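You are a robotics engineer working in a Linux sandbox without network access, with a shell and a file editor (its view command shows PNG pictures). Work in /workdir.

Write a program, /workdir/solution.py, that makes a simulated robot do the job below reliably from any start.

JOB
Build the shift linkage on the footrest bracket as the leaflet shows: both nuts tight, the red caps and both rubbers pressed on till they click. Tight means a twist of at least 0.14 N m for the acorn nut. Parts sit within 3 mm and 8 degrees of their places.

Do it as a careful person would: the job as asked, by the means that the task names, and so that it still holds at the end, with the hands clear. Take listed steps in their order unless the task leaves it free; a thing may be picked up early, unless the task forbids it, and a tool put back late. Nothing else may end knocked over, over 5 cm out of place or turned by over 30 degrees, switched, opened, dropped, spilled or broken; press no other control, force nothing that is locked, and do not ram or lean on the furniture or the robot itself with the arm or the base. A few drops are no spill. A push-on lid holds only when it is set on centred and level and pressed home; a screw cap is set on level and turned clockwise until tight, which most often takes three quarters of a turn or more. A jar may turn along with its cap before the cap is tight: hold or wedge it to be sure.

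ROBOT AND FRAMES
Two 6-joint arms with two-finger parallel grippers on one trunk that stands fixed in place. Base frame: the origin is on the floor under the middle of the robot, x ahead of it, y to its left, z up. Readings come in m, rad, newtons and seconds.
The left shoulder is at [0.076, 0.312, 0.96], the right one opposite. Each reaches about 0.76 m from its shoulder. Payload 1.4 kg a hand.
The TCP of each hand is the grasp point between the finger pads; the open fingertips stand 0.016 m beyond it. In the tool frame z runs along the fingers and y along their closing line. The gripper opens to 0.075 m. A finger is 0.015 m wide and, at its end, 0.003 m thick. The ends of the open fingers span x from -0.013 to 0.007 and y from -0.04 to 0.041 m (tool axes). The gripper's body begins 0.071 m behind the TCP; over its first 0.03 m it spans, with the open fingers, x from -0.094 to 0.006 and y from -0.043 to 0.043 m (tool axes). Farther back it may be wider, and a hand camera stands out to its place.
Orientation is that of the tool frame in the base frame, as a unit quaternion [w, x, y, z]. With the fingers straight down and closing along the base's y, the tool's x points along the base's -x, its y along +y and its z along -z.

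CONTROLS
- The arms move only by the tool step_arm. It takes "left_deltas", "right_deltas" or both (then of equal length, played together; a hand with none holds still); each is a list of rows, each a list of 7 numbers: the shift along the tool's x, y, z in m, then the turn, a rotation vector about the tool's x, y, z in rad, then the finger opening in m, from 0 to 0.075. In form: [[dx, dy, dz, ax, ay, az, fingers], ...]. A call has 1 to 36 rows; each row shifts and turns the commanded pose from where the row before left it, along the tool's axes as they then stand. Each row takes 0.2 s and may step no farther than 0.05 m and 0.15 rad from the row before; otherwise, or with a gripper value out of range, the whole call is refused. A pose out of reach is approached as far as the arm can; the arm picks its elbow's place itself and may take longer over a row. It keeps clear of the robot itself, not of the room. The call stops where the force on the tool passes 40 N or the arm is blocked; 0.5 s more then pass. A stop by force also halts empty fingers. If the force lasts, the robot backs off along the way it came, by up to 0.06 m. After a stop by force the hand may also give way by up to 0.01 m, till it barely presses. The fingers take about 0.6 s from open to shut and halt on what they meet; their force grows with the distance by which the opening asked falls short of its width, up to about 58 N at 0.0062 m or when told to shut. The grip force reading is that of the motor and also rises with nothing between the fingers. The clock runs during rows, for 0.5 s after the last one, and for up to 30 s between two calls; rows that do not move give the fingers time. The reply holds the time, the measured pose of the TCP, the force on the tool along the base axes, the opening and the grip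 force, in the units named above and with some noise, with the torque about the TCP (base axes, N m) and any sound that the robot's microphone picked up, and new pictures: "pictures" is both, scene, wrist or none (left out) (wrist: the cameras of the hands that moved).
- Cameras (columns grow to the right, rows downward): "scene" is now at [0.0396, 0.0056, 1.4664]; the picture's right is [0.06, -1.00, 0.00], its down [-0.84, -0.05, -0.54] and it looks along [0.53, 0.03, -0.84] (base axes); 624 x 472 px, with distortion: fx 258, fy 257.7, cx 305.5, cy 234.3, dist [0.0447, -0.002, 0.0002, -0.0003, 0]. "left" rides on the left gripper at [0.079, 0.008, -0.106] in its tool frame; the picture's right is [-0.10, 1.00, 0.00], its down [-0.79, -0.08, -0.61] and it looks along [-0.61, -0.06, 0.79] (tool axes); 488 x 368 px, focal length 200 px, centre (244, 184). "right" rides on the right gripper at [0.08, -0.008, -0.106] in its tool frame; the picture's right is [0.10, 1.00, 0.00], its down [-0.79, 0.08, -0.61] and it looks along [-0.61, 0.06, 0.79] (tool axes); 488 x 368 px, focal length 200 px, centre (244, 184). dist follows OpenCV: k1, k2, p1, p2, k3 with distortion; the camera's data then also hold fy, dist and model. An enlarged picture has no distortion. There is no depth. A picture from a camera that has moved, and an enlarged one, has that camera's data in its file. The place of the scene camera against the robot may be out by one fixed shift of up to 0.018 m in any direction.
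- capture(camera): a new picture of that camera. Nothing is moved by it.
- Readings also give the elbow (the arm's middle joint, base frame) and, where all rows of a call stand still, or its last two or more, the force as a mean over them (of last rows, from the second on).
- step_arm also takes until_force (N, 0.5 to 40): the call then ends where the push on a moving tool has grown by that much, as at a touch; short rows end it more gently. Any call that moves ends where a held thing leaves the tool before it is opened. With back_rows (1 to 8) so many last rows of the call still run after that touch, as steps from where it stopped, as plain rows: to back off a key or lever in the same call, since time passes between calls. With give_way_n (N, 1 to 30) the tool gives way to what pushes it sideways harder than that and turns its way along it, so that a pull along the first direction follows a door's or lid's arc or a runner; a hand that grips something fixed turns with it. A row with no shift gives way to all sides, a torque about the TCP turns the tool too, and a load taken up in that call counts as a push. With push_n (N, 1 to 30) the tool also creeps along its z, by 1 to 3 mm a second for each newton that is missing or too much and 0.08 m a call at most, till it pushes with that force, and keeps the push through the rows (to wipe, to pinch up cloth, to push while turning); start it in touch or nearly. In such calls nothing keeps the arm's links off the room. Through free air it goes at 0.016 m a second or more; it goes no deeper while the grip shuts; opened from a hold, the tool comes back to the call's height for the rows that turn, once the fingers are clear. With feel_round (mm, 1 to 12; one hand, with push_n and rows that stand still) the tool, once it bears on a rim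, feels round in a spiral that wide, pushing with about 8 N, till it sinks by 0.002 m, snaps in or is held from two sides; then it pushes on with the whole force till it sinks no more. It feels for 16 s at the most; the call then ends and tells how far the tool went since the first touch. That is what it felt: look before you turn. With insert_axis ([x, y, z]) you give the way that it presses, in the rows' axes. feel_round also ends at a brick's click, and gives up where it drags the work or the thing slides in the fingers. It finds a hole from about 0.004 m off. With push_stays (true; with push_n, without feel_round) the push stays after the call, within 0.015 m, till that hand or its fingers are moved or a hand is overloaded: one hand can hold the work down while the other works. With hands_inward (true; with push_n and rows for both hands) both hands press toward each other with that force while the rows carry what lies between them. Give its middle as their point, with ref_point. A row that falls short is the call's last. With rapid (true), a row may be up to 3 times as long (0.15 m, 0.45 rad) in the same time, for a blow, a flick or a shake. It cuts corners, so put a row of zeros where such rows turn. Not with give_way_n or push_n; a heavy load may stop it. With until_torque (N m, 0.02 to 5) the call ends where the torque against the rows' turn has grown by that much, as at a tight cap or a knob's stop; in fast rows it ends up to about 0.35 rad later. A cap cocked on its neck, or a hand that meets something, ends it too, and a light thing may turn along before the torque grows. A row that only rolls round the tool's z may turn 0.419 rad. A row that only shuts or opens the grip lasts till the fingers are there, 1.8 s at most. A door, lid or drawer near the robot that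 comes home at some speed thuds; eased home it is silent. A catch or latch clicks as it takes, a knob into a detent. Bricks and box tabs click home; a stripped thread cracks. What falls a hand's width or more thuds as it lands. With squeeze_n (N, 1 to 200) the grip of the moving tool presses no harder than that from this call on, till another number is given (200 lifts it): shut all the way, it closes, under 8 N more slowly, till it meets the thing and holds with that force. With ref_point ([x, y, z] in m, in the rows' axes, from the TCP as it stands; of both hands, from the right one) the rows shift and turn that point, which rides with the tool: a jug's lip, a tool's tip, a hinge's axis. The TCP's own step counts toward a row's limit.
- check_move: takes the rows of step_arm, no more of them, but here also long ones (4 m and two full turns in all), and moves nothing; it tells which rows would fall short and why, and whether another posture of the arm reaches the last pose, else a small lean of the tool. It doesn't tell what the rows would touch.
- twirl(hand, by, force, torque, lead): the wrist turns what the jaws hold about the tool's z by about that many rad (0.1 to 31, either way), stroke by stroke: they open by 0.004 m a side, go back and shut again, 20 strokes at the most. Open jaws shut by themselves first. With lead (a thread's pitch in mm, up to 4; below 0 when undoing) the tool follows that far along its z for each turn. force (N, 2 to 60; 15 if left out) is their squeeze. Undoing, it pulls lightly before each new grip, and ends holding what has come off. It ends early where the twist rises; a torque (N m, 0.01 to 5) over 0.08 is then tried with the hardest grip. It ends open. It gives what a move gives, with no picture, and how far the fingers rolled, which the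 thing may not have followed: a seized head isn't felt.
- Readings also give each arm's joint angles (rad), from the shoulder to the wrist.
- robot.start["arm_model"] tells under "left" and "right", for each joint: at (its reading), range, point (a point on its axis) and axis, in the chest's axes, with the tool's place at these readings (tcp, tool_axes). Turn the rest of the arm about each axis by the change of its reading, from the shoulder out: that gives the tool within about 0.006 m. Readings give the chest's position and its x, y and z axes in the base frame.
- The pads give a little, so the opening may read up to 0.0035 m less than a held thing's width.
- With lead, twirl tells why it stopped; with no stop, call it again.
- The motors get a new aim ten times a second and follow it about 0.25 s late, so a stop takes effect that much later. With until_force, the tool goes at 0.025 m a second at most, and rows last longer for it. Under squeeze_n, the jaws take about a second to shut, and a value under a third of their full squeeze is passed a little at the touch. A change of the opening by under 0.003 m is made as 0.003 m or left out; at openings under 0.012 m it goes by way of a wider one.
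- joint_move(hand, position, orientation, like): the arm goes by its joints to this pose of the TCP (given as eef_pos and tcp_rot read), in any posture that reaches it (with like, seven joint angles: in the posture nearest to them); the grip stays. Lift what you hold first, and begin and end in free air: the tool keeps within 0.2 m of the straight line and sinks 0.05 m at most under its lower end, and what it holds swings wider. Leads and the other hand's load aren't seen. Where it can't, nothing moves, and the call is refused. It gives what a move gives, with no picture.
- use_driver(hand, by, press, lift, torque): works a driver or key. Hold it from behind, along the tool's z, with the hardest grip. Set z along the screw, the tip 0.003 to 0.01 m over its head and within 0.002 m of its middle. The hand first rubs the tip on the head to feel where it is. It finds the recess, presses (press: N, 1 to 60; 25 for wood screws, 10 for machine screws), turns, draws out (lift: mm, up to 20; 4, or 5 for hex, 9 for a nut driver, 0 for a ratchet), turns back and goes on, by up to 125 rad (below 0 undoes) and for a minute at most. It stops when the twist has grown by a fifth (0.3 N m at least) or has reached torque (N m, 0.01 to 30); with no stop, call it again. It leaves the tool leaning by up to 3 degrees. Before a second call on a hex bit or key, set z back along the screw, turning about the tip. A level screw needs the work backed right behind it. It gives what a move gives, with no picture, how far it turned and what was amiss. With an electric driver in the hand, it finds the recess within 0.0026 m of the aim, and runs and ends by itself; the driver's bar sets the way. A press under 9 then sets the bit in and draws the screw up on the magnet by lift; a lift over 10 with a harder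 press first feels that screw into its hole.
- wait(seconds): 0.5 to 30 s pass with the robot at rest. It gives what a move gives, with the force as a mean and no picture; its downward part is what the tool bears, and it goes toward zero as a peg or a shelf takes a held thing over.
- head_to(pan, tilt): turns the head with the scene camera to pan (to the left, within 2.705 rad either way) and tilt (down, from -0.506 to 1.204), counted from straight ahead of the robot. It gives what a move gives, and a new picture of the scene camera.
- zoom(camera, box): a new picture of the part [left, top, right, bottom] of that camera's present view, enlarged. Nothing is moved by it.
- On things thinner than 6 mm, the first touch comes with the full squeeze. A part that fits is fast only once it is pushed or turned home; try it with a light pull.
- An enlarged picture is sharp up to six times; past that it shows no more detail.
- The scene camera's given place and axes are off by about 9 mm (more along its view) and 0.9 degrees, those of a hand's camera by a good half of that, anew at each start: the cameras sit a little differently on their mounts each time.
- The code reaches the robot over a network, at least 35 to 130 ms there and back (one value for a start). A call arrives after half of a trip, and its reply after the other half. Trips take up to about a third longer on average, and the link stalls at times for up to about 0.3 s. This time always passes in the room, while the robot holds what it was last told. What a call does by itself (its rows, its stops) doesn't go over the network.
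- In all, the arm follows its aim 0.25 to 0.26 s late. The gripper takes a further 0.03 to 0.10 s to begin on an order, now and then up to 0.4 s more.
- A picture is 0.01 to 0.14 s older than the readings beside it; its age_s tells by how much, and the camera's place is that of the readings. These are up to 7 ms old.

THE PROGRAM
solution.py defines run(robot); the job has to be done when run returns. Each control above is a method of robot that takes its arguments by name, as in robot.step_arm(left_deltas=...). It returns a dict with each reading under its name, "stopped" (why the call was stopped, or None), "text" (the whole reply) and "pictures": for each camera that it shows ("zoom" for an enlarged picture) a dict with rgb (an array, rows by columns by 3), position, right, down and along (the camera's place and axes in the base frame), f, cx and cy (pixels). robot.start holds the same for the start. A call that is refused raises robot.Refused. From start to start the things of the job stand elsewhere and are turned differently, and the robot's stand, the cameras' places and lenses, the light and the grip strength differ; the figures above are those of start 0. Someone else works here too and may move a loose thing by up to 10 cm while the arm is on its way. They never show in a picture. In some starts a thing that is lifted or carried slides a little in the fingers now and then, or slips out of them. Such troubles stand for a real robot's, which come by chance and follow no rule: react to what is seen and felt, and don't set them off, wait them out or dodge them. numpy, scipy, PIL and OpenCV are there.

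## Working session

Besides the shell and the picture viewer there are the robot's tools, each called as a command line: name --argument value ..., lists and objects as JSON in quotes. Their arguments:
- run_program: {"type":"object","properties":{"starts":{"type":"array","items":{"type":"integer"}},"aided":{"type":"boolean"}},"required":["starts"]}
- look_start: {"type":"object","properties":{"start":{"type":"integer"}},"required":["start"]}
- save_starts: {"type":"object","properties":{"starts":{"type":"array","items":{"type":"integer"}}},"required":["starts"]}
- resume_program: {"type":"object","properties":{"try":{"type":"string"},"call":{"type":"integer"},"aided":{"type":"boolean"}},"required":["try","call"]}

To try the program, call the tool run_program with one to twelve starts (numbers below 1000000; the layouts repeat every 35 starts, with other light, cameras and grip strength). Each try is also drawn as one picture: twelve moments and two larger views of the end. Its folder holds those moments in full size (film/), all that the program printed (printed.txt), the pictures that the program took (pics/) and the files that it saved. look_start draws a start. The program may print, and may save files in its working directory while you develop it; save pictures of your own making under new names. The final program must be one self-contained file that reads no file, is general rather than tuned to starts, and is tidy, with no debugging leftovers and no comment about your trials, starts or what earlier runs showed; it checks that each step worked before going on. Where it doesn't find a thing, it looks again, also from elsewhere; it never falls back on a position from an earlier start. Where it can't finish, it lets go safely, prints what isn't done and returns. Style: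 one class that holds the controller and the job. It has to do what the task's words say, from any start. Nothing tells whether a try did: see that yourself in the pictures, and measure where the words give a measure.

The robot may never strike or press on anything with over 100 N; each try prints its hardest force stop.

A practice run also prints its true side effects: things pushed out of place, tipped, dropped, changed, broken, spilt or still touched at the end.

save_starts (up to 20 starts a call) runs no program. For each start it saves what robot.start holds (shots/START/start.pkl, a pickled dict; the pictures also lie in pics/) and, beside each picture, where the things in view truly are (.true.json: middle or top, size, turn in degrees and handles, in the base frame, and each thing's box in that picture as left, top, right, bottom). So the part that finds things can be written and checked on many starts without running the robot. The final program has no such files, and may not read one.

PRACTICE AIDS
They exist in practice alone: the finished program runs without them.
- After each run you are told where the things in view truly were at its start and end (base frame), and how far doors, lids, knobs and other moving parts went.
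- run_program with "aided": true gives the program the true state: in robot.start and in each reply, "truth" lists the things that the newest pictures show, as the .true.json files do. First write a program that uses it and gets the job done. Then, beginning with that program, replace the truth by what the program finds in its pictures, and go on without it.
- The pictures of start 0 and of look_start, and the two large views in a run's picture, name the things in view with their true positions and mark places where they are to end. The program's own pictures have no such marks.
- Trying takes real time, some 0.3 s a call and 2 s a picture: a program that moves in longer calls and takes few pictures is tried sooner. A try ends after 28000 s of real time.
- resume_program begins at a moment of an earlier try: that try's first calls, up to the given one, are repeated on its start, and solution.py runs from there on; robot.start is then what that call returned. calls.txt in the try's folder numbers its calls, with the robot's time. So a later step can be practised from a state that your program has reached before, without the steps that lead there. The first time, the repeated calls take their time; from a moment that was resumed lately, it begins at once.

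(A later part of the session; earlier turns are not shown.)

```bash
cd /workdir; cat src/d_*.py src/e_*.py
```

```text
# ---------------------------------------------------------------- matching shapes to pictures

def make_view(picture):
    axes = np.transpose([picture[name] for name in ("right", "down", "along")])
    rgb = np.asarray(picture["rgb"])
    return Record(rgb=rgb, f=picture["f"], centre=np.array([picture["cx"], picture["cy"]]) - 0.5,
                  size=np.array(rgb.shape[1::-1]), maps={},
                  pose=pose(np.array(picture["position"]) * 1000, Rotation.from_matrix(axes).as_matrix()),
                  tones=cv2.GaussianBlur(np.sqrt(rgb.astype(np.float32) + 8) * 16, (0, 0), 0.8))


def project(view, points):
    return points[..., :2] / np.maximum(points[..., 2:], 1e-3) * view.f + view.centre


def in_frame(view, pixels, margin=3):
    return ((pixels > margin) & (pixels < view.size - 1 - margin)).all(-1)


def moved(screens, T):
    return [(shape, T @ place, slack) for shape, place, slack in screens]


def outline(view, shape, T, screens=(), spacing=4):
    """Visible edge points of a shape at T (camera frame): indices, pixels and normals."""
    eye = inv(T)[:3, 3]
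    front, front2 = (((eye - shape.points) * n).sum(1) > 0 for n in shape.normals)
    index = np.flatnonzero(np.where(shape.smooth, front != front2, front | front2))
    points = apply(T, shape.points[index])
    pixels = project(view, points)
    normals = unit(project(view, points + 0.1 * shape.along[index] @ T[:3, :3].T) - pixels)[:, ::-1] * [1, -1]
    cells = np.c_[pixels // spacing, np.arctan2(*normals.T) % np.pi // 0.8] @ [1e6, 1e2, 1]
    keep = np.flatnonzero(in_frame(view, pixels) & (points[:, 2] > 10))
    keep = keep[~hidden(shape, eye, shape.points[index[keep]])]
    keep = keep[np.unique(cells[keep], return_index=True)[1]]
    for screen, place, slack in screens:
        back = inv(place)
        keep = keep[~hidden(screen, back[:3, 3], apply(back, points[keep]), slack)]
    return index[keep], pixels[keep], normals[keep]


def find_edges(view, pixels, normals, reach):
    """Distance along each normal to the likeliest edge, and that edge's weight."""
    steps = np.arange(-reach - 1, reach + 1.01, 0.5)
    profile = 0
    for side in (-1.5, 0, 1.5):
        spots = (pixels + side * normals[:, ::-1] * [1, -1])[:, None] + steps[:, None] * normals[:, None]
        profile = profile + cv2.remap(view.tones, spots.astype(np.float32), None, cv2.INTER_LINEAR,
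                                      borderMode=cv2.BORDER_REPLICATE)
    slope = np.linalg.norm(profile[:, 2:] - profile[:, :-2], axis=2) / 3
    a, b, c, steps = slope[:, :-2], slope[:, 1:-1], slope[:, 2:], steps[2:-2]
    merit = np.where((b >= a) & (b > c), np.sqrt(b) * np.exp(-0.5 * (steps / (0.6 * reach)) ** 2), 0)
    best = np.arange(len(pixels)), merit.argmax(1)
    weight = np.where(merit[best] > 0, np.clip((b[best] - 2.5) / 10, 0, 1), 0)
    shift = steps[best[1]] + 0.25 * (a - c)[best] / np.minimum((a - 2 * b + c)[best], -1e-6)
    return np.where(weight > 0, shift, 0), weight


def edge_maps(view, shrink):
    """How strongly each pixel shows an edge, for twelve directions."""
    if shrink not in view.maps:
        tones = cv2.resize(view.tones, None, fx=1 / shrink, fy=1 / shrink, interpolation=cv2.INTER_AREA)
        gx, gy = (cv2.Sobel(tones, cv2.CV_32F, k, 1 - k, scale=1 / 8) for k in (1, 0))
        xx, xy, yy = (gx * gx).sum(2), (gx * gy).sum(2), (gy * gy).sum(2)
        power = xx + yy + 1e-6
        strength = np.sqrt(power) / (np.sqrt(power) + 5)
        maps = []
        for angle in np.arange(12) * np.pi / 6:
            response = strength * np.maximum(0, ((xx - yy) * np.cos(angle) + 2 * xy * np.sin(angle)) / power) ** 2
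            maps.append(cv2.GaussianBlur(response, (0, 0), 1.1) - cv2.GaussianBlur(response, (0, 0), 7))
        view.maps[shrink] = np.array(maps, np.float32)
    return view.maps[shrink]


def best_shift(view, pixels, normals, reach, shrink=1):
    """The shift in pixels, up to reach, that lays an outline best on the picture, and its merit."""
    maps, r = edge_maps(view, shrink), int(reach / shrink)
    bins = np.round(np.arctan2(normals[:, 1], normals[:, 0]) / np.pi * 12).astype(int) % 12
    total = np.zeros((2 * r + 1, 2 * r + 1), np.float32)
    for (x, y), k in zip((np.round((pixels + 0.5) / shrink - 0.5).astype(int) - r).tolist(), bins):
        patch = maps[k, max(y, 0):max(y + 2 * r + 1, 0), max(x, 0):max(x + 2 * r + 1, 0)]
        top, left = max(-y, 0), max(-x, 0)
        total[top:top + patch.shape[0], left:left + patch.shape[1]] += patch
    row, column = np.unravel_index(total.argmax(), total.shape)
    return np.array([column - r, row - r]) * shrink, float(total[row, column])


def spread(shift, tilt):
    """A pose's covariance from its deviations along and about x, y and z."""
    return np.diag(np.r_[np.broadcast_to(shift, 3), np.broadcast_to(tilt, 3)] ** 2 + 1e-10)


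def target(shape, T, doubt=None, riding=False):
    """A shape to match; it rides with the camera's carrier or stands in the work frame."""
    return Record(shape=shape, pose=T, prior=T, doubt=doubt, riding=riding, score=0.0, count=0)


def match(views, carrier, doubt, mount, targets, screens=(), reaches=(6, 4, 3, 2, 2), start=None):
    """Fits the pose of a camera's carrier, and of the targets in doubt, to the pictures' edges.

    Screens ride with the carrier and only cover things. Returns the carrier's pose and the
    information that the pictures hold about it; targets get their pose and score.
    """
    T = carrier if start is None else start
    loose = [t for t in targets if t.doubt is not None]
    slots = {id(t): slice(6 * k + 6, 6 * k + 12) for k, t in enumerate(loose)}
    priors = np.zeros((6 * len(loose) + 6,) * 2)
    for k, covariance in enumerate([doubt] + [t.doubt for t in loose]):
        priors[6 * k:6 * k + 6, 6 * k:6 * k + 6] = np.linalg.inv(covariance)

    def seen_from(t):
        return inv(mount if t.riding else T @ mount)

    for reach in reaches:
        found = []
        for t in targets:
            others = moved(screens, inv(mount)) + [(o.shape, seen_from(o) @ o.pose, 0.15) for o in targets if o is not t]
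            for view in views:
                index, pixels, normals = outline(view, t.shape, seen_from(t) @ t.pose, others)
                if len(index):
                    shift, weight = find_edges(view, pixels, normals, reach)
                    found.append((t, view, index, pixels + shift[:, None] * normals, normals, weight))
        for _ in range(3):
            H = priors.copy()
            b = priors @ np.concatenate([gap(T, carrier)] + [gap(t.pose, t.prior) for t in loose])
            for t in targets:
                t.score = t.count = 0
            for t, view, index, edges, normals, weight in found:
                V, points = seen_from(t), apply(t.pose, t.shape.points[index])
                P = apply(V, points)
                miss = ((edges - project(view, P)) * normals).sum(1)
                scale = view.f / P[:, 2]
                slope = np.c_[normals, -(normals * P[:, :2]).sum(1) / P[:, 2]] * scale[:, None] @ V[:3, :3]
                J = np.zeros((len(index), len(b)))
                if not t.riding:
                    J[:, :6] = -np.c_[slope, np.cross(points - T[:3, 3], slope)]
                if t.doubt is not None:
                    J[:, slots[id(t)]] = np.c_[slope, np.cross(points - t.pose[:3, 3], slope)]
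                trust = weight / (1 + (miss / (0.3 * reach)) ** 2) ** 2 / (0.4 + 0.04 * scale ** 2)
                H += J.T @ (J * trust[:, None])
                b += J.T @ (trust * miss)
                t.score += (weight * (abs(miss) < 0.8 + 0.1 * scale)).sum()
                t.count += len(index)
            step = np.linalg.solve(H, b)
            T = nudged(T, step[:6])
            for t in loose:
                t.pose = nudged(t.pose, step[slots[id(t)]])
    for t in targets:
        t.score /= max(t.count, 1)
    return T, np.linalg.inv(np.linalg.inv(H)[:6, :6]) - priors[:6, :6]


def sweep(view, shape, guesses, reach, screens=(), shrink=1, keep=4):
    """The best of several guesses (camera frame), each slid across the picture by up to reach pixels."""
    found = []
    for T in guesses:
        index, pixels, normals = outline(view, shape, T, screens, 3 + 2 * shrink)
        if len(index) > 10:
            shift, merit = best_shift(view, pixels, normals, reach, shrink)
            middle = apply(T, shape.points[index]).mean(0)
            shifted = middle + np.r_[shift, 0] * middle[2] / view.f
            found.append((merit / len(index) ** 0.5, pose(R=rot(np.cross(unit(middle), unit(shifted)))) @ T))
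    return [T for _, T in sorted(found, key=lambda item: -item[0])[:keep]]


def likely_poses(T, doubt, count):
    draws = np.random.default_rng(0).normal(size=(count // 2, 6)) @ np.linalg.cholesky(doubt).T
    return nudged(T, np.vstack([np.zeros(6), draws, -draws]))


def find_carrier(views, carrier, doubt, mount, targets, screens, guesses, reach, shrink=1):
    """Like match, from a rough start: the first target, the station, is swept for in the first view."""
    best = (-1, carrier)
    swept = sweep(views[0], targets[0].shape, guesses, reach, moved(screens, inv(mount)), shrink)
    for T in [inv(carrier @ mount), *swept]:
        T, _ = match(views[:1], carrier, doubt, mount, targets[:1], screens, (7, 5, 3, 2), inv(mount @ T))
        best = max(best, (targets[0].score, T), key=lambda item: item[0])
    return match(views, carrier, doubt, mount, targets, screens, (5, 3, 2, 2), best[1])


def find_tool(view, T, doubt, mount, targets, screens):
    """The tool's pose from one wide view; the more it is in doubt, the more guesses are tried."""
    blur = np.sqrt(np.trace(doubt[:3, :3]) + 150 ** 2 * np.trace(doubt[3:, 3:]))
    if blur < 2:
        return match([view], T, doubt, mount, targets, screens, (6, 4, 3))[0]
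    guesses = inv(likely_poses(T, 2 * doubt, int(min(5 * blur, 50))) @ mount)
    return find_carrier([view], T, 4 * doubt, mount, targets, screens, guesses, min(4 + 3 * blur, 35))[0]


def refit(views, carrier, mount, lost, targets, screens, doubt):
    """Looks for one of the targets afresh, from many guesses; the carrier's pose is taken as known."""
    screens = screens + [(t.shape, t.pose if t.riding else inv(carrier) @ t.pose, 0.15)
                         for t in targets if t is not lost]
    tries = [target(lost.shape, lost.pose, doubt, lost.riding) for _ in range(21)]
    for attempt, guess in zip(tries, likely_poses(lost.pose, doubt, 20)):
        attempt.pose = guess
        match(views, carrier, spread(0, 0), mount, [attempt], screens, (6, 4, 2))
    best = max(tries, key=lambda t: t.score * t.count / (t.count + 40) * (1.1 if t is tries[0] else 1))
    lost.pose = lost.prior = best.pose


def along_sight(part, fitted, eye, down):
    """A held part's fitted pose, slid along the line of sight toward where it was gripped.

    Its size in a picture tells its distance poorly, and if it has slid in the fingers, then downward.
    """
    middle = part.shape.points.mean(0)
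    spot = apply(fitted, middle)
    ray = spot - eye
    by_grip = ray @ np.linalg.inv(0.5 ** 2 * np.eye(3) + 2 ** 2 * np.outer(down, down))
    by_size = part.shape.points.var(0).sum() / 0.12 ** 2
    return pose(ray * (by_grip @ (apply(part.grip, middle) - spot)) / (by_grip @ ray + by_size)) @ fitted


def find_mount(view, opening, nominal):
    """A hand camera's pose on its tool, from its view of the fingers at a known opening."""
    fingers = target(make_shape(finger_solids(1, opening) + finger_solids(-1, opening)), EYE)
    guesses = [inv(nominal @ pose([0, 0, depth])) for depth in (-8, -4, 0, 4, 8)]
    return find_carrier([view], nominal, spread(4, 0.006), EYE, [fingers], (), guesses, 0.11 * view.f)[0]


def plan_view(views, camera, area, scale=1.0):
    """The pictures of one camera joined into one that looks straight down on an area."""
    eye = camera[:3, 3]
    flat = pose(eye, np.diag([1.0, -1, -1]))
    size = (np.array([area[1] - area[0], area[3] - area[2]]) * scale).astype(int)
    view = Record(f=scale * eye[2], centre=np.array([eye[0] - area[0], area[3] - eye[1]]) * scale, size=size,
                  pose=flat, maps={}, tones=np.zeros((size[1], size[0], 3), np.float32))
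    grid = np.dstack([*np.meshgrid(np.arange(size[0]), np.arange(size[1])), np.zeros(size[::-1])])
    rays = (grid - np.r_[view.centre, -view.f]) @ (inv(camera) @ flat)[:3, :3].T
    for source in views:
        pixels = project(source, rays).astype(np.float32)
        inside = in_frame(source, pixels) | (source is views[0])
        view.tones[inside] = cv2.remap(source.tones, pixels, None, cv2.INTER_LINEAR,
                                       borderMode=cv2.BORDER_REPLICATE)[inside]
    return view


def silhouette(view, shape, T):
    mask = np.zeros(view.size[::-1], np.uint8)
    for s in shape.solids:
        cv2.fillConvexPoly(mask, cv2.convexHull(project(view, apply(T, s.corners)).round().astype(np.int32)), 1)
    return mask


def grown(image, radius):
    return cv2.dilate(image, cv2.getStructuringElement(cv2.MORPH_ELLIPSE, (2 * radius + 1,) * 2))


def rest_doubt(part, camera):
    """The doubt about a loose part. On the level, a grazing view leaves its height freer; a fallen one
    is known least along the line of sight on which it was found.
    """
    if part.way.fallen:
        return spread(1.5, 0.1) + np.pad(np.outer(part.sight, part.sight) * 5 ** 2, (0, 3))
    slope = max(unit(camera[:3, 3] - part.pose[:3, 3])[2], 0.2)
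    return spread((4, 4, 0.3 / slope), (0.001, 0.001, 0.1 if part.way.turned else 0.001))


def middle_of(part):
    return apply(part.pose, part.shape.points.mean(0))


def sweep_part(view, camera, part, screens, reach, yaws=(-0.2, -0.1, 0, 0.1, 0.2)):
    """Poses of a loose part, moved and turned about the upright to where the view shows it best."""
    middle, eye, found = middle_of(part), camera[:3, 3], []
    guesses = pose(middle) @ turn(EZ, np.array(yaws if part.way.turned else [0])) @ pose(-middle) @ part.pose
    pixels = reach * view.f / np.linalg.norm(middle - eye)
    for T in sweep(view, part.shape, inv(camera) @ guesses, pixels, screens, keep=2 + len(yaws) // 10):
        motion = camera @ T @ inv(part.pose)
        ray = apply(motion, middle) - eye
        weighted = np.linalg.solve(rest_doubt(part, camera)[:3, :3], ray)
        spot = eye + ray * (weighted @ (middle - eye)) / (weighted @ ray)
        found.append(pose(spot) @ turn(EZ, heading(motion) * part.way.turned) @ pose(-middle) @ part.pose)
    return found


def fits_of(part, guesses, views, camera, screens=(), reaches=(6, 4, 3, 2)):
    tries = [target(part.shape, guess, rest_doubt(part, camera)) for guess in guesses]
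    for attempt in tries:
        match(views, camera, spread(0, 0), EYE, [attempt], screens, reaches)
    return tries


def best_of(fits):
    return max(fits, key=lambda fit: fit.score)


def follow_part(view, camera, part, screens):
    """A loose part's fit in a hand's view; of fits that look alike, the one nearest to where it was surveyed."""
    def merit(fit):
        step = gap(part.surveyed, fit.pose)
        return fit.score - 0.012 * np.linalg.norm(step[:3]) - 0.4 * np.linalg.norm(step[3:])

    guesses = [part.surveyed, *sweep_part(view, camera, part, screens, 5 if part.score else 18)]
    return max(fits_of(part, guesses, [view], camera, screens, (4, 3, 2)), key=merit)


def log_colours(plan):
    """The plan view's log colours, counted from the grey of the bracket's plate."""
    logs = np.log(np.maximum(plan.tones ** 2 / 256 - 5, 1))
    spots = project(plan, apply(inv(plan.pose), np.linspace([-45, -120, 13], [-45, 120, 13], 60))).astype(int)
    return logs - np.median(logs[spots[:, 1], spots[:, 0]], axis=0)


def ramp(values, zero, one):
    return np.clip((values - zero) / (one - zero), 0, 1).astype(np.float32)


def tint_maps(plan):
    """How much each spot looks like a cap, the bushing, a nut, or anything but the blue tray and green mat."""
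    red, green, blue = cv2.split(log_colours(plan))
    glitter = cv2.GaussianBlur(abs(green - cv2.GaussianBlur(green, (0, 0), 2.5)), (0, 0), 1.5)
    strange = ramp(np.maximum(green, blue) - red, 0.2, 0.06)
    return {"cap": ramp(red - green, 0.4, 0.7), "bushing": ramp(green - blue, 0.25, 0.55),
            "nut": ramp(glitter, 0.03, 0.15) * grown(cv2.blur(strange, (3, 3)), 5), "any": strange}


def bulky(mask):
    """Those regions of a mask that are wider than any part."""
    return cv2.morphologyEx(mask.astype(np.uint8), cv2.MORPH_OPEN, cv2.getStructuringElement(cv2.MORPH_ELLIPSE, (57, 57)))


def clutter_map(scene):
    """Heights of what stands round the tray: the leaflet leans back, and other things are low."""
    x, y = np.meshgrid(*(np.arange(size) + corner for size, corner in zip(MAP_SIZE, MAP_CORNER)))
    ground = np.dstack([x, y, np.full(x.shape, MAT_LEVEL)])
    pixels = project(scene.plan, apply(inv(scene.plan.pose), ground)).astype(np.float32)
    strange, yellow = (cv2.remap(cv2.blur(scene.tints[name], (5, 5)), pixels, None, cv2.INTER_NEAREST,
                                 borderMode=cv2.BORDER_REPLICATE) > 0.4 for name in ("any", "bushing"))
    strange &= x > TRAY[1]
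    depth = np.maximum.accumulate(bulky(strange & ~yellow) | (x > 200) & (abs(y) > 500), axis=1).cumsum(1)
    heights = np.where(depth > 0, np.minimum(10 + 1.8 * depth, 270), MAT_LEVEL)
    return np.maximum(heights, np.where(bulky(strange) | (abs(y) > 432) & (x > -170), 50, MAT_LEVEL)).astype(np.int16)


def stencil(plan, shape, T):
    """Weights that take the mean inside a shape less the mean round it, and their corner in the plan view."""
    mask = silhouette(plan, shape, inv(plan.pose) @ T)
    x, y, width, height = cv2.boundingRect(mask)
    mask = np.pad(mask[y:y + height, x:x + width], 6)
    ring = grown(mask, 6) - grown(mask, 1)
    return (mask / max(mask.sum(), 1) - ring / max(ring.sum(), 1)).astype(np.float32), np.array([x, y]) - 6


def best_fit(plan, tint, shape, T, reach):
    """The greatest contrast of a shape in a tint map when it is shifted by up to reach, and its pose there."""
    weights, corner = stencil(plan, shape, T)
    size = np.array(weights.shape[::-1]) + 2 * reach
    patch = cv2.warpAffine(tint, np.c_[np.eye(2), reach - corner], tuple(map(int, size)), flags=cv2.INTER_NEAREST)
    _, contrast, _, best = cv2.minMaxLoc(cv2.matchTemplate(patch, weights, cv2.TM_CCORR))
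    scale = (plan.pose[2, 3] - apply(T, shape.points.mean(0))[2]) / plan.f
    return contrast, pose([*(np.array(best) - reach) * [scale, -scale], 0]) @ T


def candidates(plan, tint, kind, ways, count):
    """Parts at the likeliest few places on the tray and the mat."""
    shape, found = KINDS[kind].shape, []
    for way in ways:
        radius = np.linalg.norm(apply(way.pose, shape.points)[:, :2], axis=1).max()
        span = np.pi if way.lying else 2 * np.pi / (1 if way.fallen else KINDS[kind].symmetry)
        for x, y, yaw in product((-65, 155), (-330, -110, 110, 330), np.arange(0, span, min(6 / radius, 0.35))):
            found.append((*best_fit(plan, tint, shape, pose([x, y, -1]) @ turn(EZ, yaw) @ way.pose, 112), way))
    parts = []
    for contrast, T, way in sorted(found, key=lambda item: -item[0]):
        spot = apply(T, shape.points.mean(0))
        near = sum(np.linalg.norm(middle_of(part) - spot) < 25 for part in parts)
        if len(parts) < count and near < count / 3 and contrast > 0.2:
            T = raised(T, ground_level(*spot[:2]) + 1)
            parts.append(make_part(kind, best_fit(plan, tint, shape, T, 8)[1], way))
    return parts


def end_for_end(part):
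    """The pose of a part that is turned round about the upright through its middle."""
    middle = apply(part.pose, (part.shape.points.min(0) + part.shape.points.max(0)) / 2)
    return pose(middle) @ turn(EZ, np.pi) @ pose(-middle) @ part.pose


def hollowness(view, shape, T):
    """Above zero if the end at a part's origin is shaded like a hole, below if it is even; zero if it is unseen."""
    bore = np.linalg.norm(shape.points[:, :2], axis=1).min()
    spots = np.vstack([np.c_[circle(share * bore), np.zeros(32)] for share in (0.3, 0.5, 0.7, 0.85)])
    pixels = project(view, apply(T, spots)).astype(np.float32)
    if unit(inv(T)[:3, 3])[2] > -0.28 or not in_frame(view, pixels).all():
        return 0
    return np.clip((cv2.remap(view.tones, pixels[None], None, cv2.INTER_LINEAR).mean(2).std() - 5.7) / 15, -0.15, 0.15)


def right_way_round(part, view, camera, screens=()):
    """Fits a lying part both ways round and keeps the likelier; earlier views count through its trust."""
    fits = [best_of(fits_of(part, T @ pose(np.outer([-4, -2, 0, 2, 4], EZ)), [view], camera, screens))
            for T in (part.pose, end_for_end(part))]
    kept, turned = (fit.score + hollowness(view, part.shape, inv(camera) @ fit.pose) for fit in fits)
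    trust = part.trust / 2 + kept - turned
    best = fits[0] if trust >= 0 else fits[1]
    part.pose, part.trust = best.pose, abs(trust)
    return best


def overview(views, camera):
    """What one camera shows of the bench: a wide view first, then close ones."""
    plan = plan_view(views, camera, PLAN_AREA)
    return Record(close=views[1:], camera=camera, plan=plan, tints=tint_maps(plan))


def nearest_view(scene, part):
    spot = apply(inv(scene.camera), middle_of(part))
    return min(scene.close, key=lambda view: np.linalg.norm(project(view, spot) - view.size / 2))


def rate(part, scene, tint, ground=None):
    """Fits a loose part to the close views, and to the ground if that is given; its merit counts edges and tint."""
    view = nearest_view(scene, part)
    part.sight = unit(scene.camera[:3, 3] - middle_of(part))
    if ground is not None:
        part.pose = grounded(part, ground)
    if part.way.lying:
        best = right_way_round(part, view, scene.camera)
    else:
        options = {"yaws": np.r_[-0.1, 0.1, np.arange(0, 6.2, 0.17)]} if part.way.fallen else {}
        guesses = [part.pose, *sweep_part(view, scene.camera, part, (), 9, **options)]
        best = best_of(fits_of(part, guesses, scene.close, scene.camera))
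    part.pose = best.pose
    if ground is not None:
        part.pose = grounded(part, ground)
    part.merit = best.score + best_fit(scene.plan, tint, part.shape, part.pose, 2)[0]
    if part.way.fallen:
        askew = np.ptp(part.shape.points, axis=0).max() * min(np.arccos(part.pose[2, 2]), 1)
        strayed = abs(np.arccos(part.pose[2, 2]) - np.arccos(part.way.pose[2, 2])) > 0.45
        part.merit -= 1 if strayed or askew < 7 else 0.05
        if part.kind == "cap":
            part.merit += hollowness(view, part.shape, inv(scene.camera) @ part.pose)


def terrain(parts):
    """Heights of the fixtures and of some parts, a little narrowed."""
    things = [(FIXTURES, EYE)] + [(part.shape, part.pose) for part in parts]
    return cv2.erode(height_maps(things, np.full(MAP_SIZE[::-1], MAT_LEVEL, np.int16))[0], np.ones((9, 9)))[None]


def grounded(part, ground):
    """A part's pose, slid along its line of sight to the lowest place at which it is clear of the ground."""
    poses = pose(np.outer(np.arange(-30, 90, 0.5), part.sight)) @ part.pose
    return poses[np.argmax(overhead(ground, apply(poses, part.shape.points[::2]), 0).min(1) > -0.2)]


def novelty(scene, first):
    """How much each spot has changed since the first scene, other than by a part being taken from there."""
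    difference = np.log(scene.plan.tones / first.plan.tones)
    shading = cv2.medianBlur(np.clip(128 + 200 * difference, 0, 255).astype(np.uint8), 61)
    difference -= (shading.astype(np.float32) - 128) / 200
    bared = grown(first.tints["any"], 2) * (1 - scene.tints["any"]) * (1 - cover(scene, FIXTURES, EYE))
    return ramp(np.linalg.norm(cv2.blur(difference, (3, 3)), axis=2), 0.08, 0.4) * (1 - bared)


def cover(scene, shape, T):
    return grown(silhouette(scene.plan, shape, inv(scene.plan.pose) @ T), 3)


def free_tint(scene, kind, parts, new):
    """The tint map for a kind of part, without the known parts, the leaflet and the fixtures, but with what is new."""
    taken = grown(bulky(scene.tints["any"] > 0.5), 3) | cover(scene, FIXTURES, EYE)
    taken[:28] = taken[-28:] = 1
    tint = np.where(taken, new, 1) * scene.tints.get(kind, np.maximum(scene.tints["any"], new))
    for part in parts:
        tint *= 1 - cover(scene, part.shape, part.pose)
    return tint.astype(np.float32)
```

```bash
cd /workdir; cat src/f_*.py src/g_*.py src/h_*.py
```

```text
# ---------------------------------------------------------------- where an arm truly is

# An arm's faults: six joint offsets, six joint sags, and a step each for base, tool and play.
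PLAY = np.r_[1.5, 1.5, 1.2, np.full(3, 0.3 * DEG)]
USUAL_FAULTS = np.r_[np.zeros(7), -0.3, -0.6, -0.75, np.zeros(20)] * DEG
FAULT_SPREAD = np.r_[np.array([0.6, 1.2, 1, 2.3, 1.4, 2.3, 0.01, 1, 1, 1, 1, 0.01]) * DEG,
                     12, 12, 12, 0.3 * DEG, 0.3 * DEG, 1.2 * DEG, 1, 1, 1, np.full(3, 0.2 * DEG), PLAY]
STIFFNESS = np.repeat((80e3, 10e3), 3)  # N mm for each rad by which a joint's aim leads its reading


def make_arm(hand, chain):
    side = 1 if hand == "left" else -1
    return Record(hand=hand, side=side, chain=chain, q=chain.at, base=EYE, mount=None, opening=75, held=None,
                  faults=USUAL_FAULTS.copy(), doubt=np.diag(FAULT_SPREAD ** 2), strain=np.zeros(6),
                  parked=backward(chain, pose([230, side * 500, 1000]) @ downward(side * 0.5)))


def joint_errors(arm, q, faults):
    T, J = forward(arm.chain, q)
    weight = apply(T, [-35, 0, -120]) - T[..., :3, 3]
    load = J[..., 2, :] + J[..., 3, :] * weight[..., 1:2] - J[..., 4, :] * weight[..., :1]
    return faults[..., :6] + faults[..., 6:12] * load / 300


def true_pose(arm, q=None, faults=None):
    q, faults = arm.q if q is None else q, arm.faults if faults is None else faults
    T = forward(arm.chain, q + joint_errors(arm, q, faults))[0]
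    return nudged(nudged(arm.base, faults[..., 12:18]) @ T @ nudged(EYE, faults[..., 18:24]), faults[..., 24:])


def joints_for(arm, T):
    """The joint readings at which the tool truly stands at T; NaN where it cannot."""
    base, tool, play = arm.faults[12:].reshape(3, 6)
    q = backward(arm.chain, inv(nudged(arm.base, base)) @ nudged(T, -play) @ inv(nudged(EYE, tool)))
    return q - joint_errors(arm, np.nan_to_num(q), arm.faults)


def load_slopes(arm, point):
    """The joint torques that make the tool push along, and twist about, the work frame's axes at a point."""
    steps = gap(true_pose(arm) @ pose(point), true_pose(arm, arm.q + np.eye(6) * 1e-3) @ pose(point))
    return steps * 1e3


def strain_for(arm, force, point):
    return load_slopes(arm, point)[:, 2] * -force / STIFFNESS


def aim_depth(arm):
    """How far the joints' aims lie below the tool."""
    return true_pose(arm)[2, 3] - true_pose(arm, arm.q + arm.strain)[2, 3]


def fault_slopes(arm):
    return gap(true_pose(arm), true_pose(arm, faults=arm.faults + np.diag(FAULT_SPREAD) / 100)).T / FAULT_SPREAD * 100


def pose_doubt(arm):
    slopes = fault_slopes(arm)
    return slopes @ arm.doubt @ slopes.T


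def note_motion(arm, q):
    """Takes new joint readings; what was known about the play fades as the joints move."""
    travel = abs(q - arm.q).sum()
    if travel > 1e-3:
        keep = np.r_[np.ones(24), np.full(6, 0.96 * np.exp(-travel / 0.8))]
        arm.faults = arm.faults * keep
        arm.doubt = arm.doubt * np.outer(keep, keep) + np.diag((1 - keep ** 2) * FAULT_SPREAD ** 2)
    arm.q = q


def note_sighting(arm, T, information):
    """A Kalman update of the faults by a tool pose that match has found."""
    before = pose_doubt(arm)
    after = np.linalg.inv(np.linalg.inv(before) + information)
    gain = arm.doubt @ fault_slopes(arm).T @ np.linalg.inv(before)
    arm.faults = arm.faults + gain @ gap(true_pose(arm), T)
    arm.faults[24:] += gap(true_pose(arm), T)
    arm.doubt = arm.doubt - gain @ (before - after) @ gain.T


# ---------------------------------------------------------------- planning

MAP_CORNER, MAP_SIZE = np.array([-260, -600]), np.array([720, 1200])
MARGINS = np.array([2, 4, 7, 12, 18])
GAZE = np.array([-0.61, 0, 0.79])
SIGHT_LINE = np.linspace([80, 0, -106], [0, 0, 12], 15)[4:12]


def height_maps(things, clutter):
    """Heights of everything on the bench, widened by each of the margins."""
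    heights = clutter.copy()
    tray = np.round(rectangle(297, 657, (25, 0), 18) - MAP_CORNER).astype(np.int32)
    cv2.fillConvexPoly(heights, tray, 0)
    cv2.polylines(heights, [tray], True, 8, 3)
    tops = [apply(T, s.corners) for shape, T in things for s in shape.solids]
    for corners in tops:
        layer = np.full_like(heights, MAT_LEVEL)
        hull = cv2.convexHull(np.round(corners[:, :2] - MAP_CORNER).astype(np.int32))
        np.maximum(heights, cv2.fillConvexPoly(layer, hull, int(round(corners[:, 2].max()))), out=heights)
    maps = [heights]
    for growth in np.diff(MARGINS, prepend=0):
        maps.append(grown(maps[-1], int(growth)))
    return np.array(maps[1:])


def overhead(maps, points, margins):
    """How high the points are above the maps with the given margin indices."""
    cells = np.clip(np.round(points[..., :2] - MAP_CORNER).astype(int), 0, MAP_SIZE - 1)
    return points[..., 2] - maps[margins, cells[..., 1], cells[..., 0]]


def posture_cost(arm, q):
    room, elbow = joint_room(arm.chain, q), np.nan_to_num(q[..., 2])
    cost = np.maximum(0, 1 - room / 0.35) ** 2 + 6 * np.maximum(0, 1 - elbow / 1.15) ** 2
    return np.where((room > 0.07) & (elbow > 0.42), cost, np.inf)


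def crowding(arm, points):
    """The cost of bringing the hand's points near the robot's trunk and shoulder."""
    x, y, _ = np.moveaxis(apply(inv(arm.base), points), -1, 0)
    distance = np.hypot(x - 30, np.maximum(y * arm.side - 300, 0)).min(-1)
    return (np.maximum(0, 190 - distance) / 15) ** 2


def stance_cost(arm, maps, T, opening, rise):
    """The cost of working with the tool at T after coming straight down by rise; inf where it cannot."""
    skyward = np.maximum(0, T[..., 2, :3] @ GAZE - 0.13)
    cost = np.where((abs(T[..., 2, 1]) < 0.7) & (T[..., 2, 2] < 0.05), 18 * skyward ** 2, np.inf)
    for height in (0, rise):
        if np.isfinite(cost).any():
            cost[np.isfinite(cost)] += posture_cost(arm, joints_for(arm, raised(T[np.isfinite(cost)], height))) / 2
    good, opening = np.flatnonzero(np.isfinite(cost)), np.broadcast_to(opening, cost.shape)
    for chunk in np.array_split(good, len(good) // 500 + 1):
        tools = T.reshape(-1, 4, 4)[chunk]
        placed = apply(tools, hand_points(opening.flat[chunk]))
        close = [(overhead(maps, placed, HAND_MARGINS + k) < (3.5 + 2 * k) * HAND_MARGINS).sum(1) for k in range(3)]
        blind = (overhead(maps, apply(tools, SIGHT_LINE), 1) < 3).any(1)
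        cost.flat[chunk] += np.where(close[0], np.inf, 0.1 * np.sqrt(close[1:]).sum(0) + blind + crowding(arm, placed))
    return cost


def best_turns(arm, maps, places, symmetry, grips, widths, gaps, rise, stroke=0):
    """For each place of a part and each grip: the least cost, with its tool pose and opening.

    With a stroke, the hand also has to be free to turn clockwise by that angle.
    """
    T = places[:, None, None] @ turns(symmetry) @ grips[:, None]
    cost = np.array([stance_cost(arm, maps, T, widths[:, None] + extra, rise) + 0.8 * k for k, extra in enumerate(gaps)])
    if len(gaps) > 1:
        tips = apply(T, hand_points(widths[:, None])[..., HAND_MARGINS == 0, :])
        cost[:, (overhead(maps, tips, 0) < 0).any(-1)] = np.inf
    if stroke:
        passed = [np.roll(cost, k, -1) for k in range(round(stroke * symmetry / 2 / np.pi) + 1)]
        cost = (np.mean(passed, 0) + np.max(passed, 0)) / 2 + np.where(T[..., 2, 2] < -0.85, 7 * (1 + T[..., 2, 2]), np.inf)
    best = cost.min(0).argmin(-1)[..., None]
    cost = np.take_along_axis(cost, best[None], -1)[..., 0]
    return Record(cost=cost.min(0), opening=widths + np.array(gaps)[cost.argmin(0)],
                  tool=np.take_along_axis(T, best[..., None, None], 2)[:, :, 0])


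def transfers(arms, maps, kind, way, starts, goals, goal_symmetry, rise, stroke=0):
    """The cheapest way to carry a part from each start to each goal in one grip."""
    plans = {}
    for arm in arms:
        pick = best_turns(arm, maps, starts, kind.symmetry, way.grips, way.widths, (15, 8), 45)
        usable = np.flatnonzero(np.isfinite(pick.cost).any(0))
        if len(usable):
            place = best_turns(arm, maps, goals, goal_symmetry, way.grips[usable], way.widths[usable], (8,), rise, stroke)
            cost = (pick.cost + way.costs)[:, None, usable] + place.cost
            for (i, j), k in np.ndenumerate(cost.argmin(-1)):
                if cost[i, j, k] < (plans[i, j].cost if (i, j) in plans else np.inf):
                    first, last = pick.tool[i, usable[k]], place.tool[j, k]
                    plans[i, j] = Record(cost=cost[i, j, k], arm=arm, width=way.widths[usable[k]],
                                         opening=pick.opening[i, usable[k]], pick=first, place=last,
                                         goal=last @ inv(first) @ starts[i])
    return plans


def free_places(maps, kind, T, count):
    """Poses on the tray at which a part can be set down for a new grip, at so many turns of heading."""
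    spots = [[x, y, 0] for x, y in product((-85, -20, 50), (-270, -200, -80, 0, 80, 190, 260))]
    places = (pose(spots)[:, None] @ turns(count) @ T).reshape(-1, 4, 4)
    points = apply(places, kind.shape.points[::8]) * [1, 1, 0]
    return places[(overhead(maps, points, 2) >= 0).all(1)]


def plans_to_seat(arms, maps, part, step, seat):
    """Transfers to the seat, or else to a place from where a new grip gets there."""
    kind, start, goal = KINDS[part.kind], part.pose[None], raised(seat, step.short)[None]
    needs = step.turns, step.rise, STROKE if part.kind == "nut" else 0
    plans = [Record(**vars(plan), way=None, total=plan.cost)
             for plan in transfers(arms, maps, kind, part.way, start, goal, *needs).values()]
    for way in () if plans and plans[0].cost < 3 else kind.ways:
        places = free_places(maps, kind, way.pose, 18 if way.turned else 1)
        onward = transfers(arms, maps, kind, way, places, goal, *needs)
        if onward:
            places, costs = places[[i for i, _ in onward]], [plan.cost for plan in onward.values()]
            for (_, j), plan in transfers(arms, maps, kind, part.way, start, places, kind.symmetry, 30).items():
                plans.append(Record(**vars(plan), way=way, total=plan.cost + costs[j] + 1.5))
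    return plans


def plans_to_right(arms, maps, part):
    """Transfers that leave a fallen part on the tray as nearly upright as one grip can."""
    kind, tilt, goals, costs = KINDS[part.kind], np.arccos(part.way.pose[2, 2]), [], []
    for left, lift in product(np.linspace(0, tilt, int(tilt / 0.25) + 2), (0, 4)):
        T = turn(EY, left - tilt) @ part.way.pose @ pose(-kind.shape.points.mean(0))
        places = free_places(maps, kind, raised(on_ground(kind.shape, T), lift), 12)
        distances = np.linalg.norm(places[:, :2, 3] - part.pose[:2, 3], axis=1)
        for k in np.argsort(distances)[:48]:
            goals.append(places[k])
            costs.append(5 * left + 0.3 * lift + distances[k] / 300)
    plans = transfers(arms, maps, kind, part.way, part.pose[None], np.array(goals), 1, 30) if goals else {}
    return [Record(**vars(plan), way=kind.ways[0], total=plan.cost + costs[j]) for (_, j), plan in plans.items()]


def plan_step(arms, maps, part, step, seat):
    plans = plans_to_right(arms, maps, part) if part.way.fallen else plans_to_seat(arms, maps, part, step, seat)
    return min(plans, key=lambda plan: plan.total, default=None)


def shun(way, grip):
    """Makes a grip that has failed, and those like it, a later choice."""
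    tips = apply(way.pose @ way.grips, 16 * EZ)[:, 2] - apply(way.pose @ grip, 16 * EZ)[2]
    way.costs = way.costs + (np.linalg.norm(gap(way.grips, grip)[:, 3:], axis=1) < 0.2) + 0.7 * (abs(tips) < 1.3)


def drawn_back(T, distance):
    """A tool pose moved upward at right angles to the fingers' closing line."""
    return pose(distance * unit(EZ - T[2, 1] * T[:3, 1])) @ T


def aligned(T, goal, free):
    """The goal for a part at T; a free part keeps its own turn about its axis."""
    if not free:
        return goal
    normal = np.cross(T[:3, 2], goal[:3, 2])
    return pose(goal[:3, 3], rot(unit(normal) * np.arctan2(np.linalg.norm(normal), T[:3, 2] @ goal[:3, 2])) @ T[:3, :3])


def rod_pose(eye, other):
    """The rod with its first eye at a point and its second toward another point."""
    along = unit(eye - other)
    across = unit(np.cross(along, EZ))
    return pose(eye - 70 * along, np.transpose([across, along, np.cross(across, along)]))


def plan_press(arms, maps, top, rise):
    """An arm, and its tool's pose with the shut fingertips on a point."""
    yaws, leans = np.meshgrid(np.arange(ROUND) * 2 * np.pi / ROUND, np.arange(0, 41, 10) * DEG)
    tips = np.multiply.outer(np.where(leans > 0, 5, 0.5), EX) + 16 * EZ
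    T = (pose(top) @ downward(yaws, leans) @ pose(-tips)).reshape(-1, 4, 4)
    costs = np.array([stance_cost(arm, maps, T, 0, rise) + 4 * (1 + T[:, 2, 2]) for arm in arms])
    if not np.isfinite(costs.min()):
        raise RuntimeError("no hand can get on top of the part")
    hand, best = np.unravel_index(costs.argmin(), costs.shape)
    return arms[hand], T[best]


def line(A, B, spacing=20):
    step = gap(A, B)
    count = int(max(np.linalg.norm(step[:3]) / spacing, np.linalg.norm(step[3:]) / 0.1)) + 2
    return nudged(A, np.outer(np.linspace(0, 1, count), step))


def joint_line(arm, a, b):
    fine = forward(arm.chain, np.linspace(a, b, 21))[0]
    steps = gap(fine[:-1], fine[1:])
    count = max(np.linalg.norm(steps[:, :3], axis=1).max() / 25, np.linalg.norm(steps[:, 3:], axis=1).max() / 0.11)
    return np.linspace(a, b, int(20 * count) + 2)


def refined(arm, path):
    """The path with stops put in wherever a step would be too long for a row."""
    return np.vstack([path[:1], *(joint_line(arm, a, b)[1:] for a, b in zip(path, path[1:]))])


def route(arm, maps, goal):
    """Joint readings from here to a pose: straight up as far as needed, across, and straight down.

    Where the arm cannot rise far enough, the way across may begin or end close over things.
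    """
    points = hand_points(arm.opening)
    if arm.held:
        points = np.vstack([points, apply(arm.held.pose, arm.held.shape.points[::12])])

    def clearances(path):
        tools = true_pose(arm, np.vstack([np.linspace(a, b, 3) for a, b in zip(path, path[1:])]))
        heights = overhead(maps, apply(tools, points), 3).min(1)
        needed = [heights[end] + 0.6 * np.linalg.norm(tools[:, :3, 3] - tools[end, :3, 3], axis=1) for end in (0, -1)]
        return heights.min() - 14, (heights - np.minimum(np.min(needed, 0), 14)).min()

    def climbs(T):
        paths = [joints_for(arm, line(T, raised(T, height))) for height in (0, 25, 50, 80, 120, 160)]
        return [path for path in paths if joint_room(arm.chain, path).min() > 0.02 and path[:, 2].min() > 0.25]

    pairs = sorted(product(climbs(true_pose(arm)) or [arm.q[None]], climbs(goal)), key=lambda pair: sum(map(len, pair)))
    close_ones = []
    for lift, (up, down) in product((0, 0.25, 0.5), pairs):
        shoulder = np.eye(6)[1] * -lift
        stops = np.array([up[-1], up[-1] + shoulder, down[-1] + shoulder, down[-1]] if lift else [up[-1], down[-1]])
        if np.isfinite(stops).all():
            across = refined(arm, stops)
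            path, (spare, eased) = np.vstack([up[:-1], across, down[-2::-1]]), clearances(across)
            if spare > 0:
                return path
            if eased > -12:
                close_ones.append((spare + 5 * eased, path))
    if not close_ones:
        raise RuntimeError(f"the {arm.hand} arm finds no free way")
    return max(close_ones, key=lambda item: item[0])[1]
# ---------------------------------------------------------------- the job

def make_step(name, kind, on, seat, entry, snug=None, short=0, turns=None):
    """A part that goes down a stud to its seat, which is given in the frame of an earlier step's part.

    The stud stands entry above the seat and fits closely from snug down; the hand lets go short of the seat.
    The part may go on at so many turns of heading.
    """
    return Record(name=name, kind=kind, on=on, seat=pose(seat), entry=entry, snug=snug or entry, short=short,
                  rise=entry - short + 20, turns=turns or KINDS[kind].symmetry)


STEPS = [
    make_step("bushing", "bushing", None, (*PIVOT, 26), 29.8),
    make_step("lever", "lever", None, (*PIVOT, 30), 25.8, snug=12),
    make_step("washer", "washer", None, (*PIVOT, 42), 13.8, short=5),
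    make_step("shift arm", "arm", None, (*SHAFT, 26), 29.8, snug=16.7),
    make_step("pivot nut", "nut", None, (*PIVOT, 45), 10.8, turns=ROUND),
    make_step("shaft nut", "nut", None, (*SHAFT, 45), 10.8, turns=ROUND),
    make_step("rod", "rod", "shift arm", (-CRANK, 70, 16), 16.3, turns=1),
    make_step("lever's cap", "cap", "lever", (-CRANK, 0, 20), 8),
    make_step("shift arm's cap", "cap", "shift arm", (-CRANK, 0, 24), 8.4),
    make_step("peg rubber", "peg rubber", None, (*POST, 26), 80.5, short=15),
    make_step("toe rubber", "toe rubber", "lever", (*TOE, 12), 35.6, short=8),
]


PLAN_AREA = (-190, 370, -460, 460)
CALIBRATION_STANCES = [((-70, 110, 170), -0.2, 0.25), ((-90, -40, 110), -0.9, 0.1), ((-100, -60, 100), 0.4, 0.6),
                       ((-10, 230, 150), -1.3, 0.3), ((-70, -30, 170), -0.3, 0.8)]
LOOKOUTS = [((-60, 230, 170), 0, 0), ((30, 210, 170), 0, 0.35)]
TRIES = 14
STROKE = 60 * DEG
TAPS = [(0, 4), (0, 7), (1.2, 5), (-1.2, 5), (0, 12), (2.4, 6), (-2.4, 6)]  # shift of the aim, push in N
TIGHT = 0.14
PUSH_FITS = ("cap", "peg rubber", "toe rubber")
GAINS = np.repeat((0.65, 0.45), 3)
SPRING = 0.5  # N for each mm by which the tool is aimed into what it touches
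SEARCH_ORDER = ["cap", "bushing", "lever", "peg rubber", "arm", "rod", "toe rubber", "washer", "nut"]
HELD_DOUBT = spread((1, 0.3, 1), (0.008, 0.03, 0.02))
SLIDE_DOUBT = spread((3, 0.3, 3), (0.02, 0.1, 0.03))
LOOSE_LEVER_DOUBT = spread((0.05, 0.05, 0.2), (0.02, 0.03, 0.04))
SWIVEL_DOUBT = spread(0.01, (0.0001, 0.0001, 0.03))
LEVER_ASTRAY = spread(0, (0, 0, 0.1))
```

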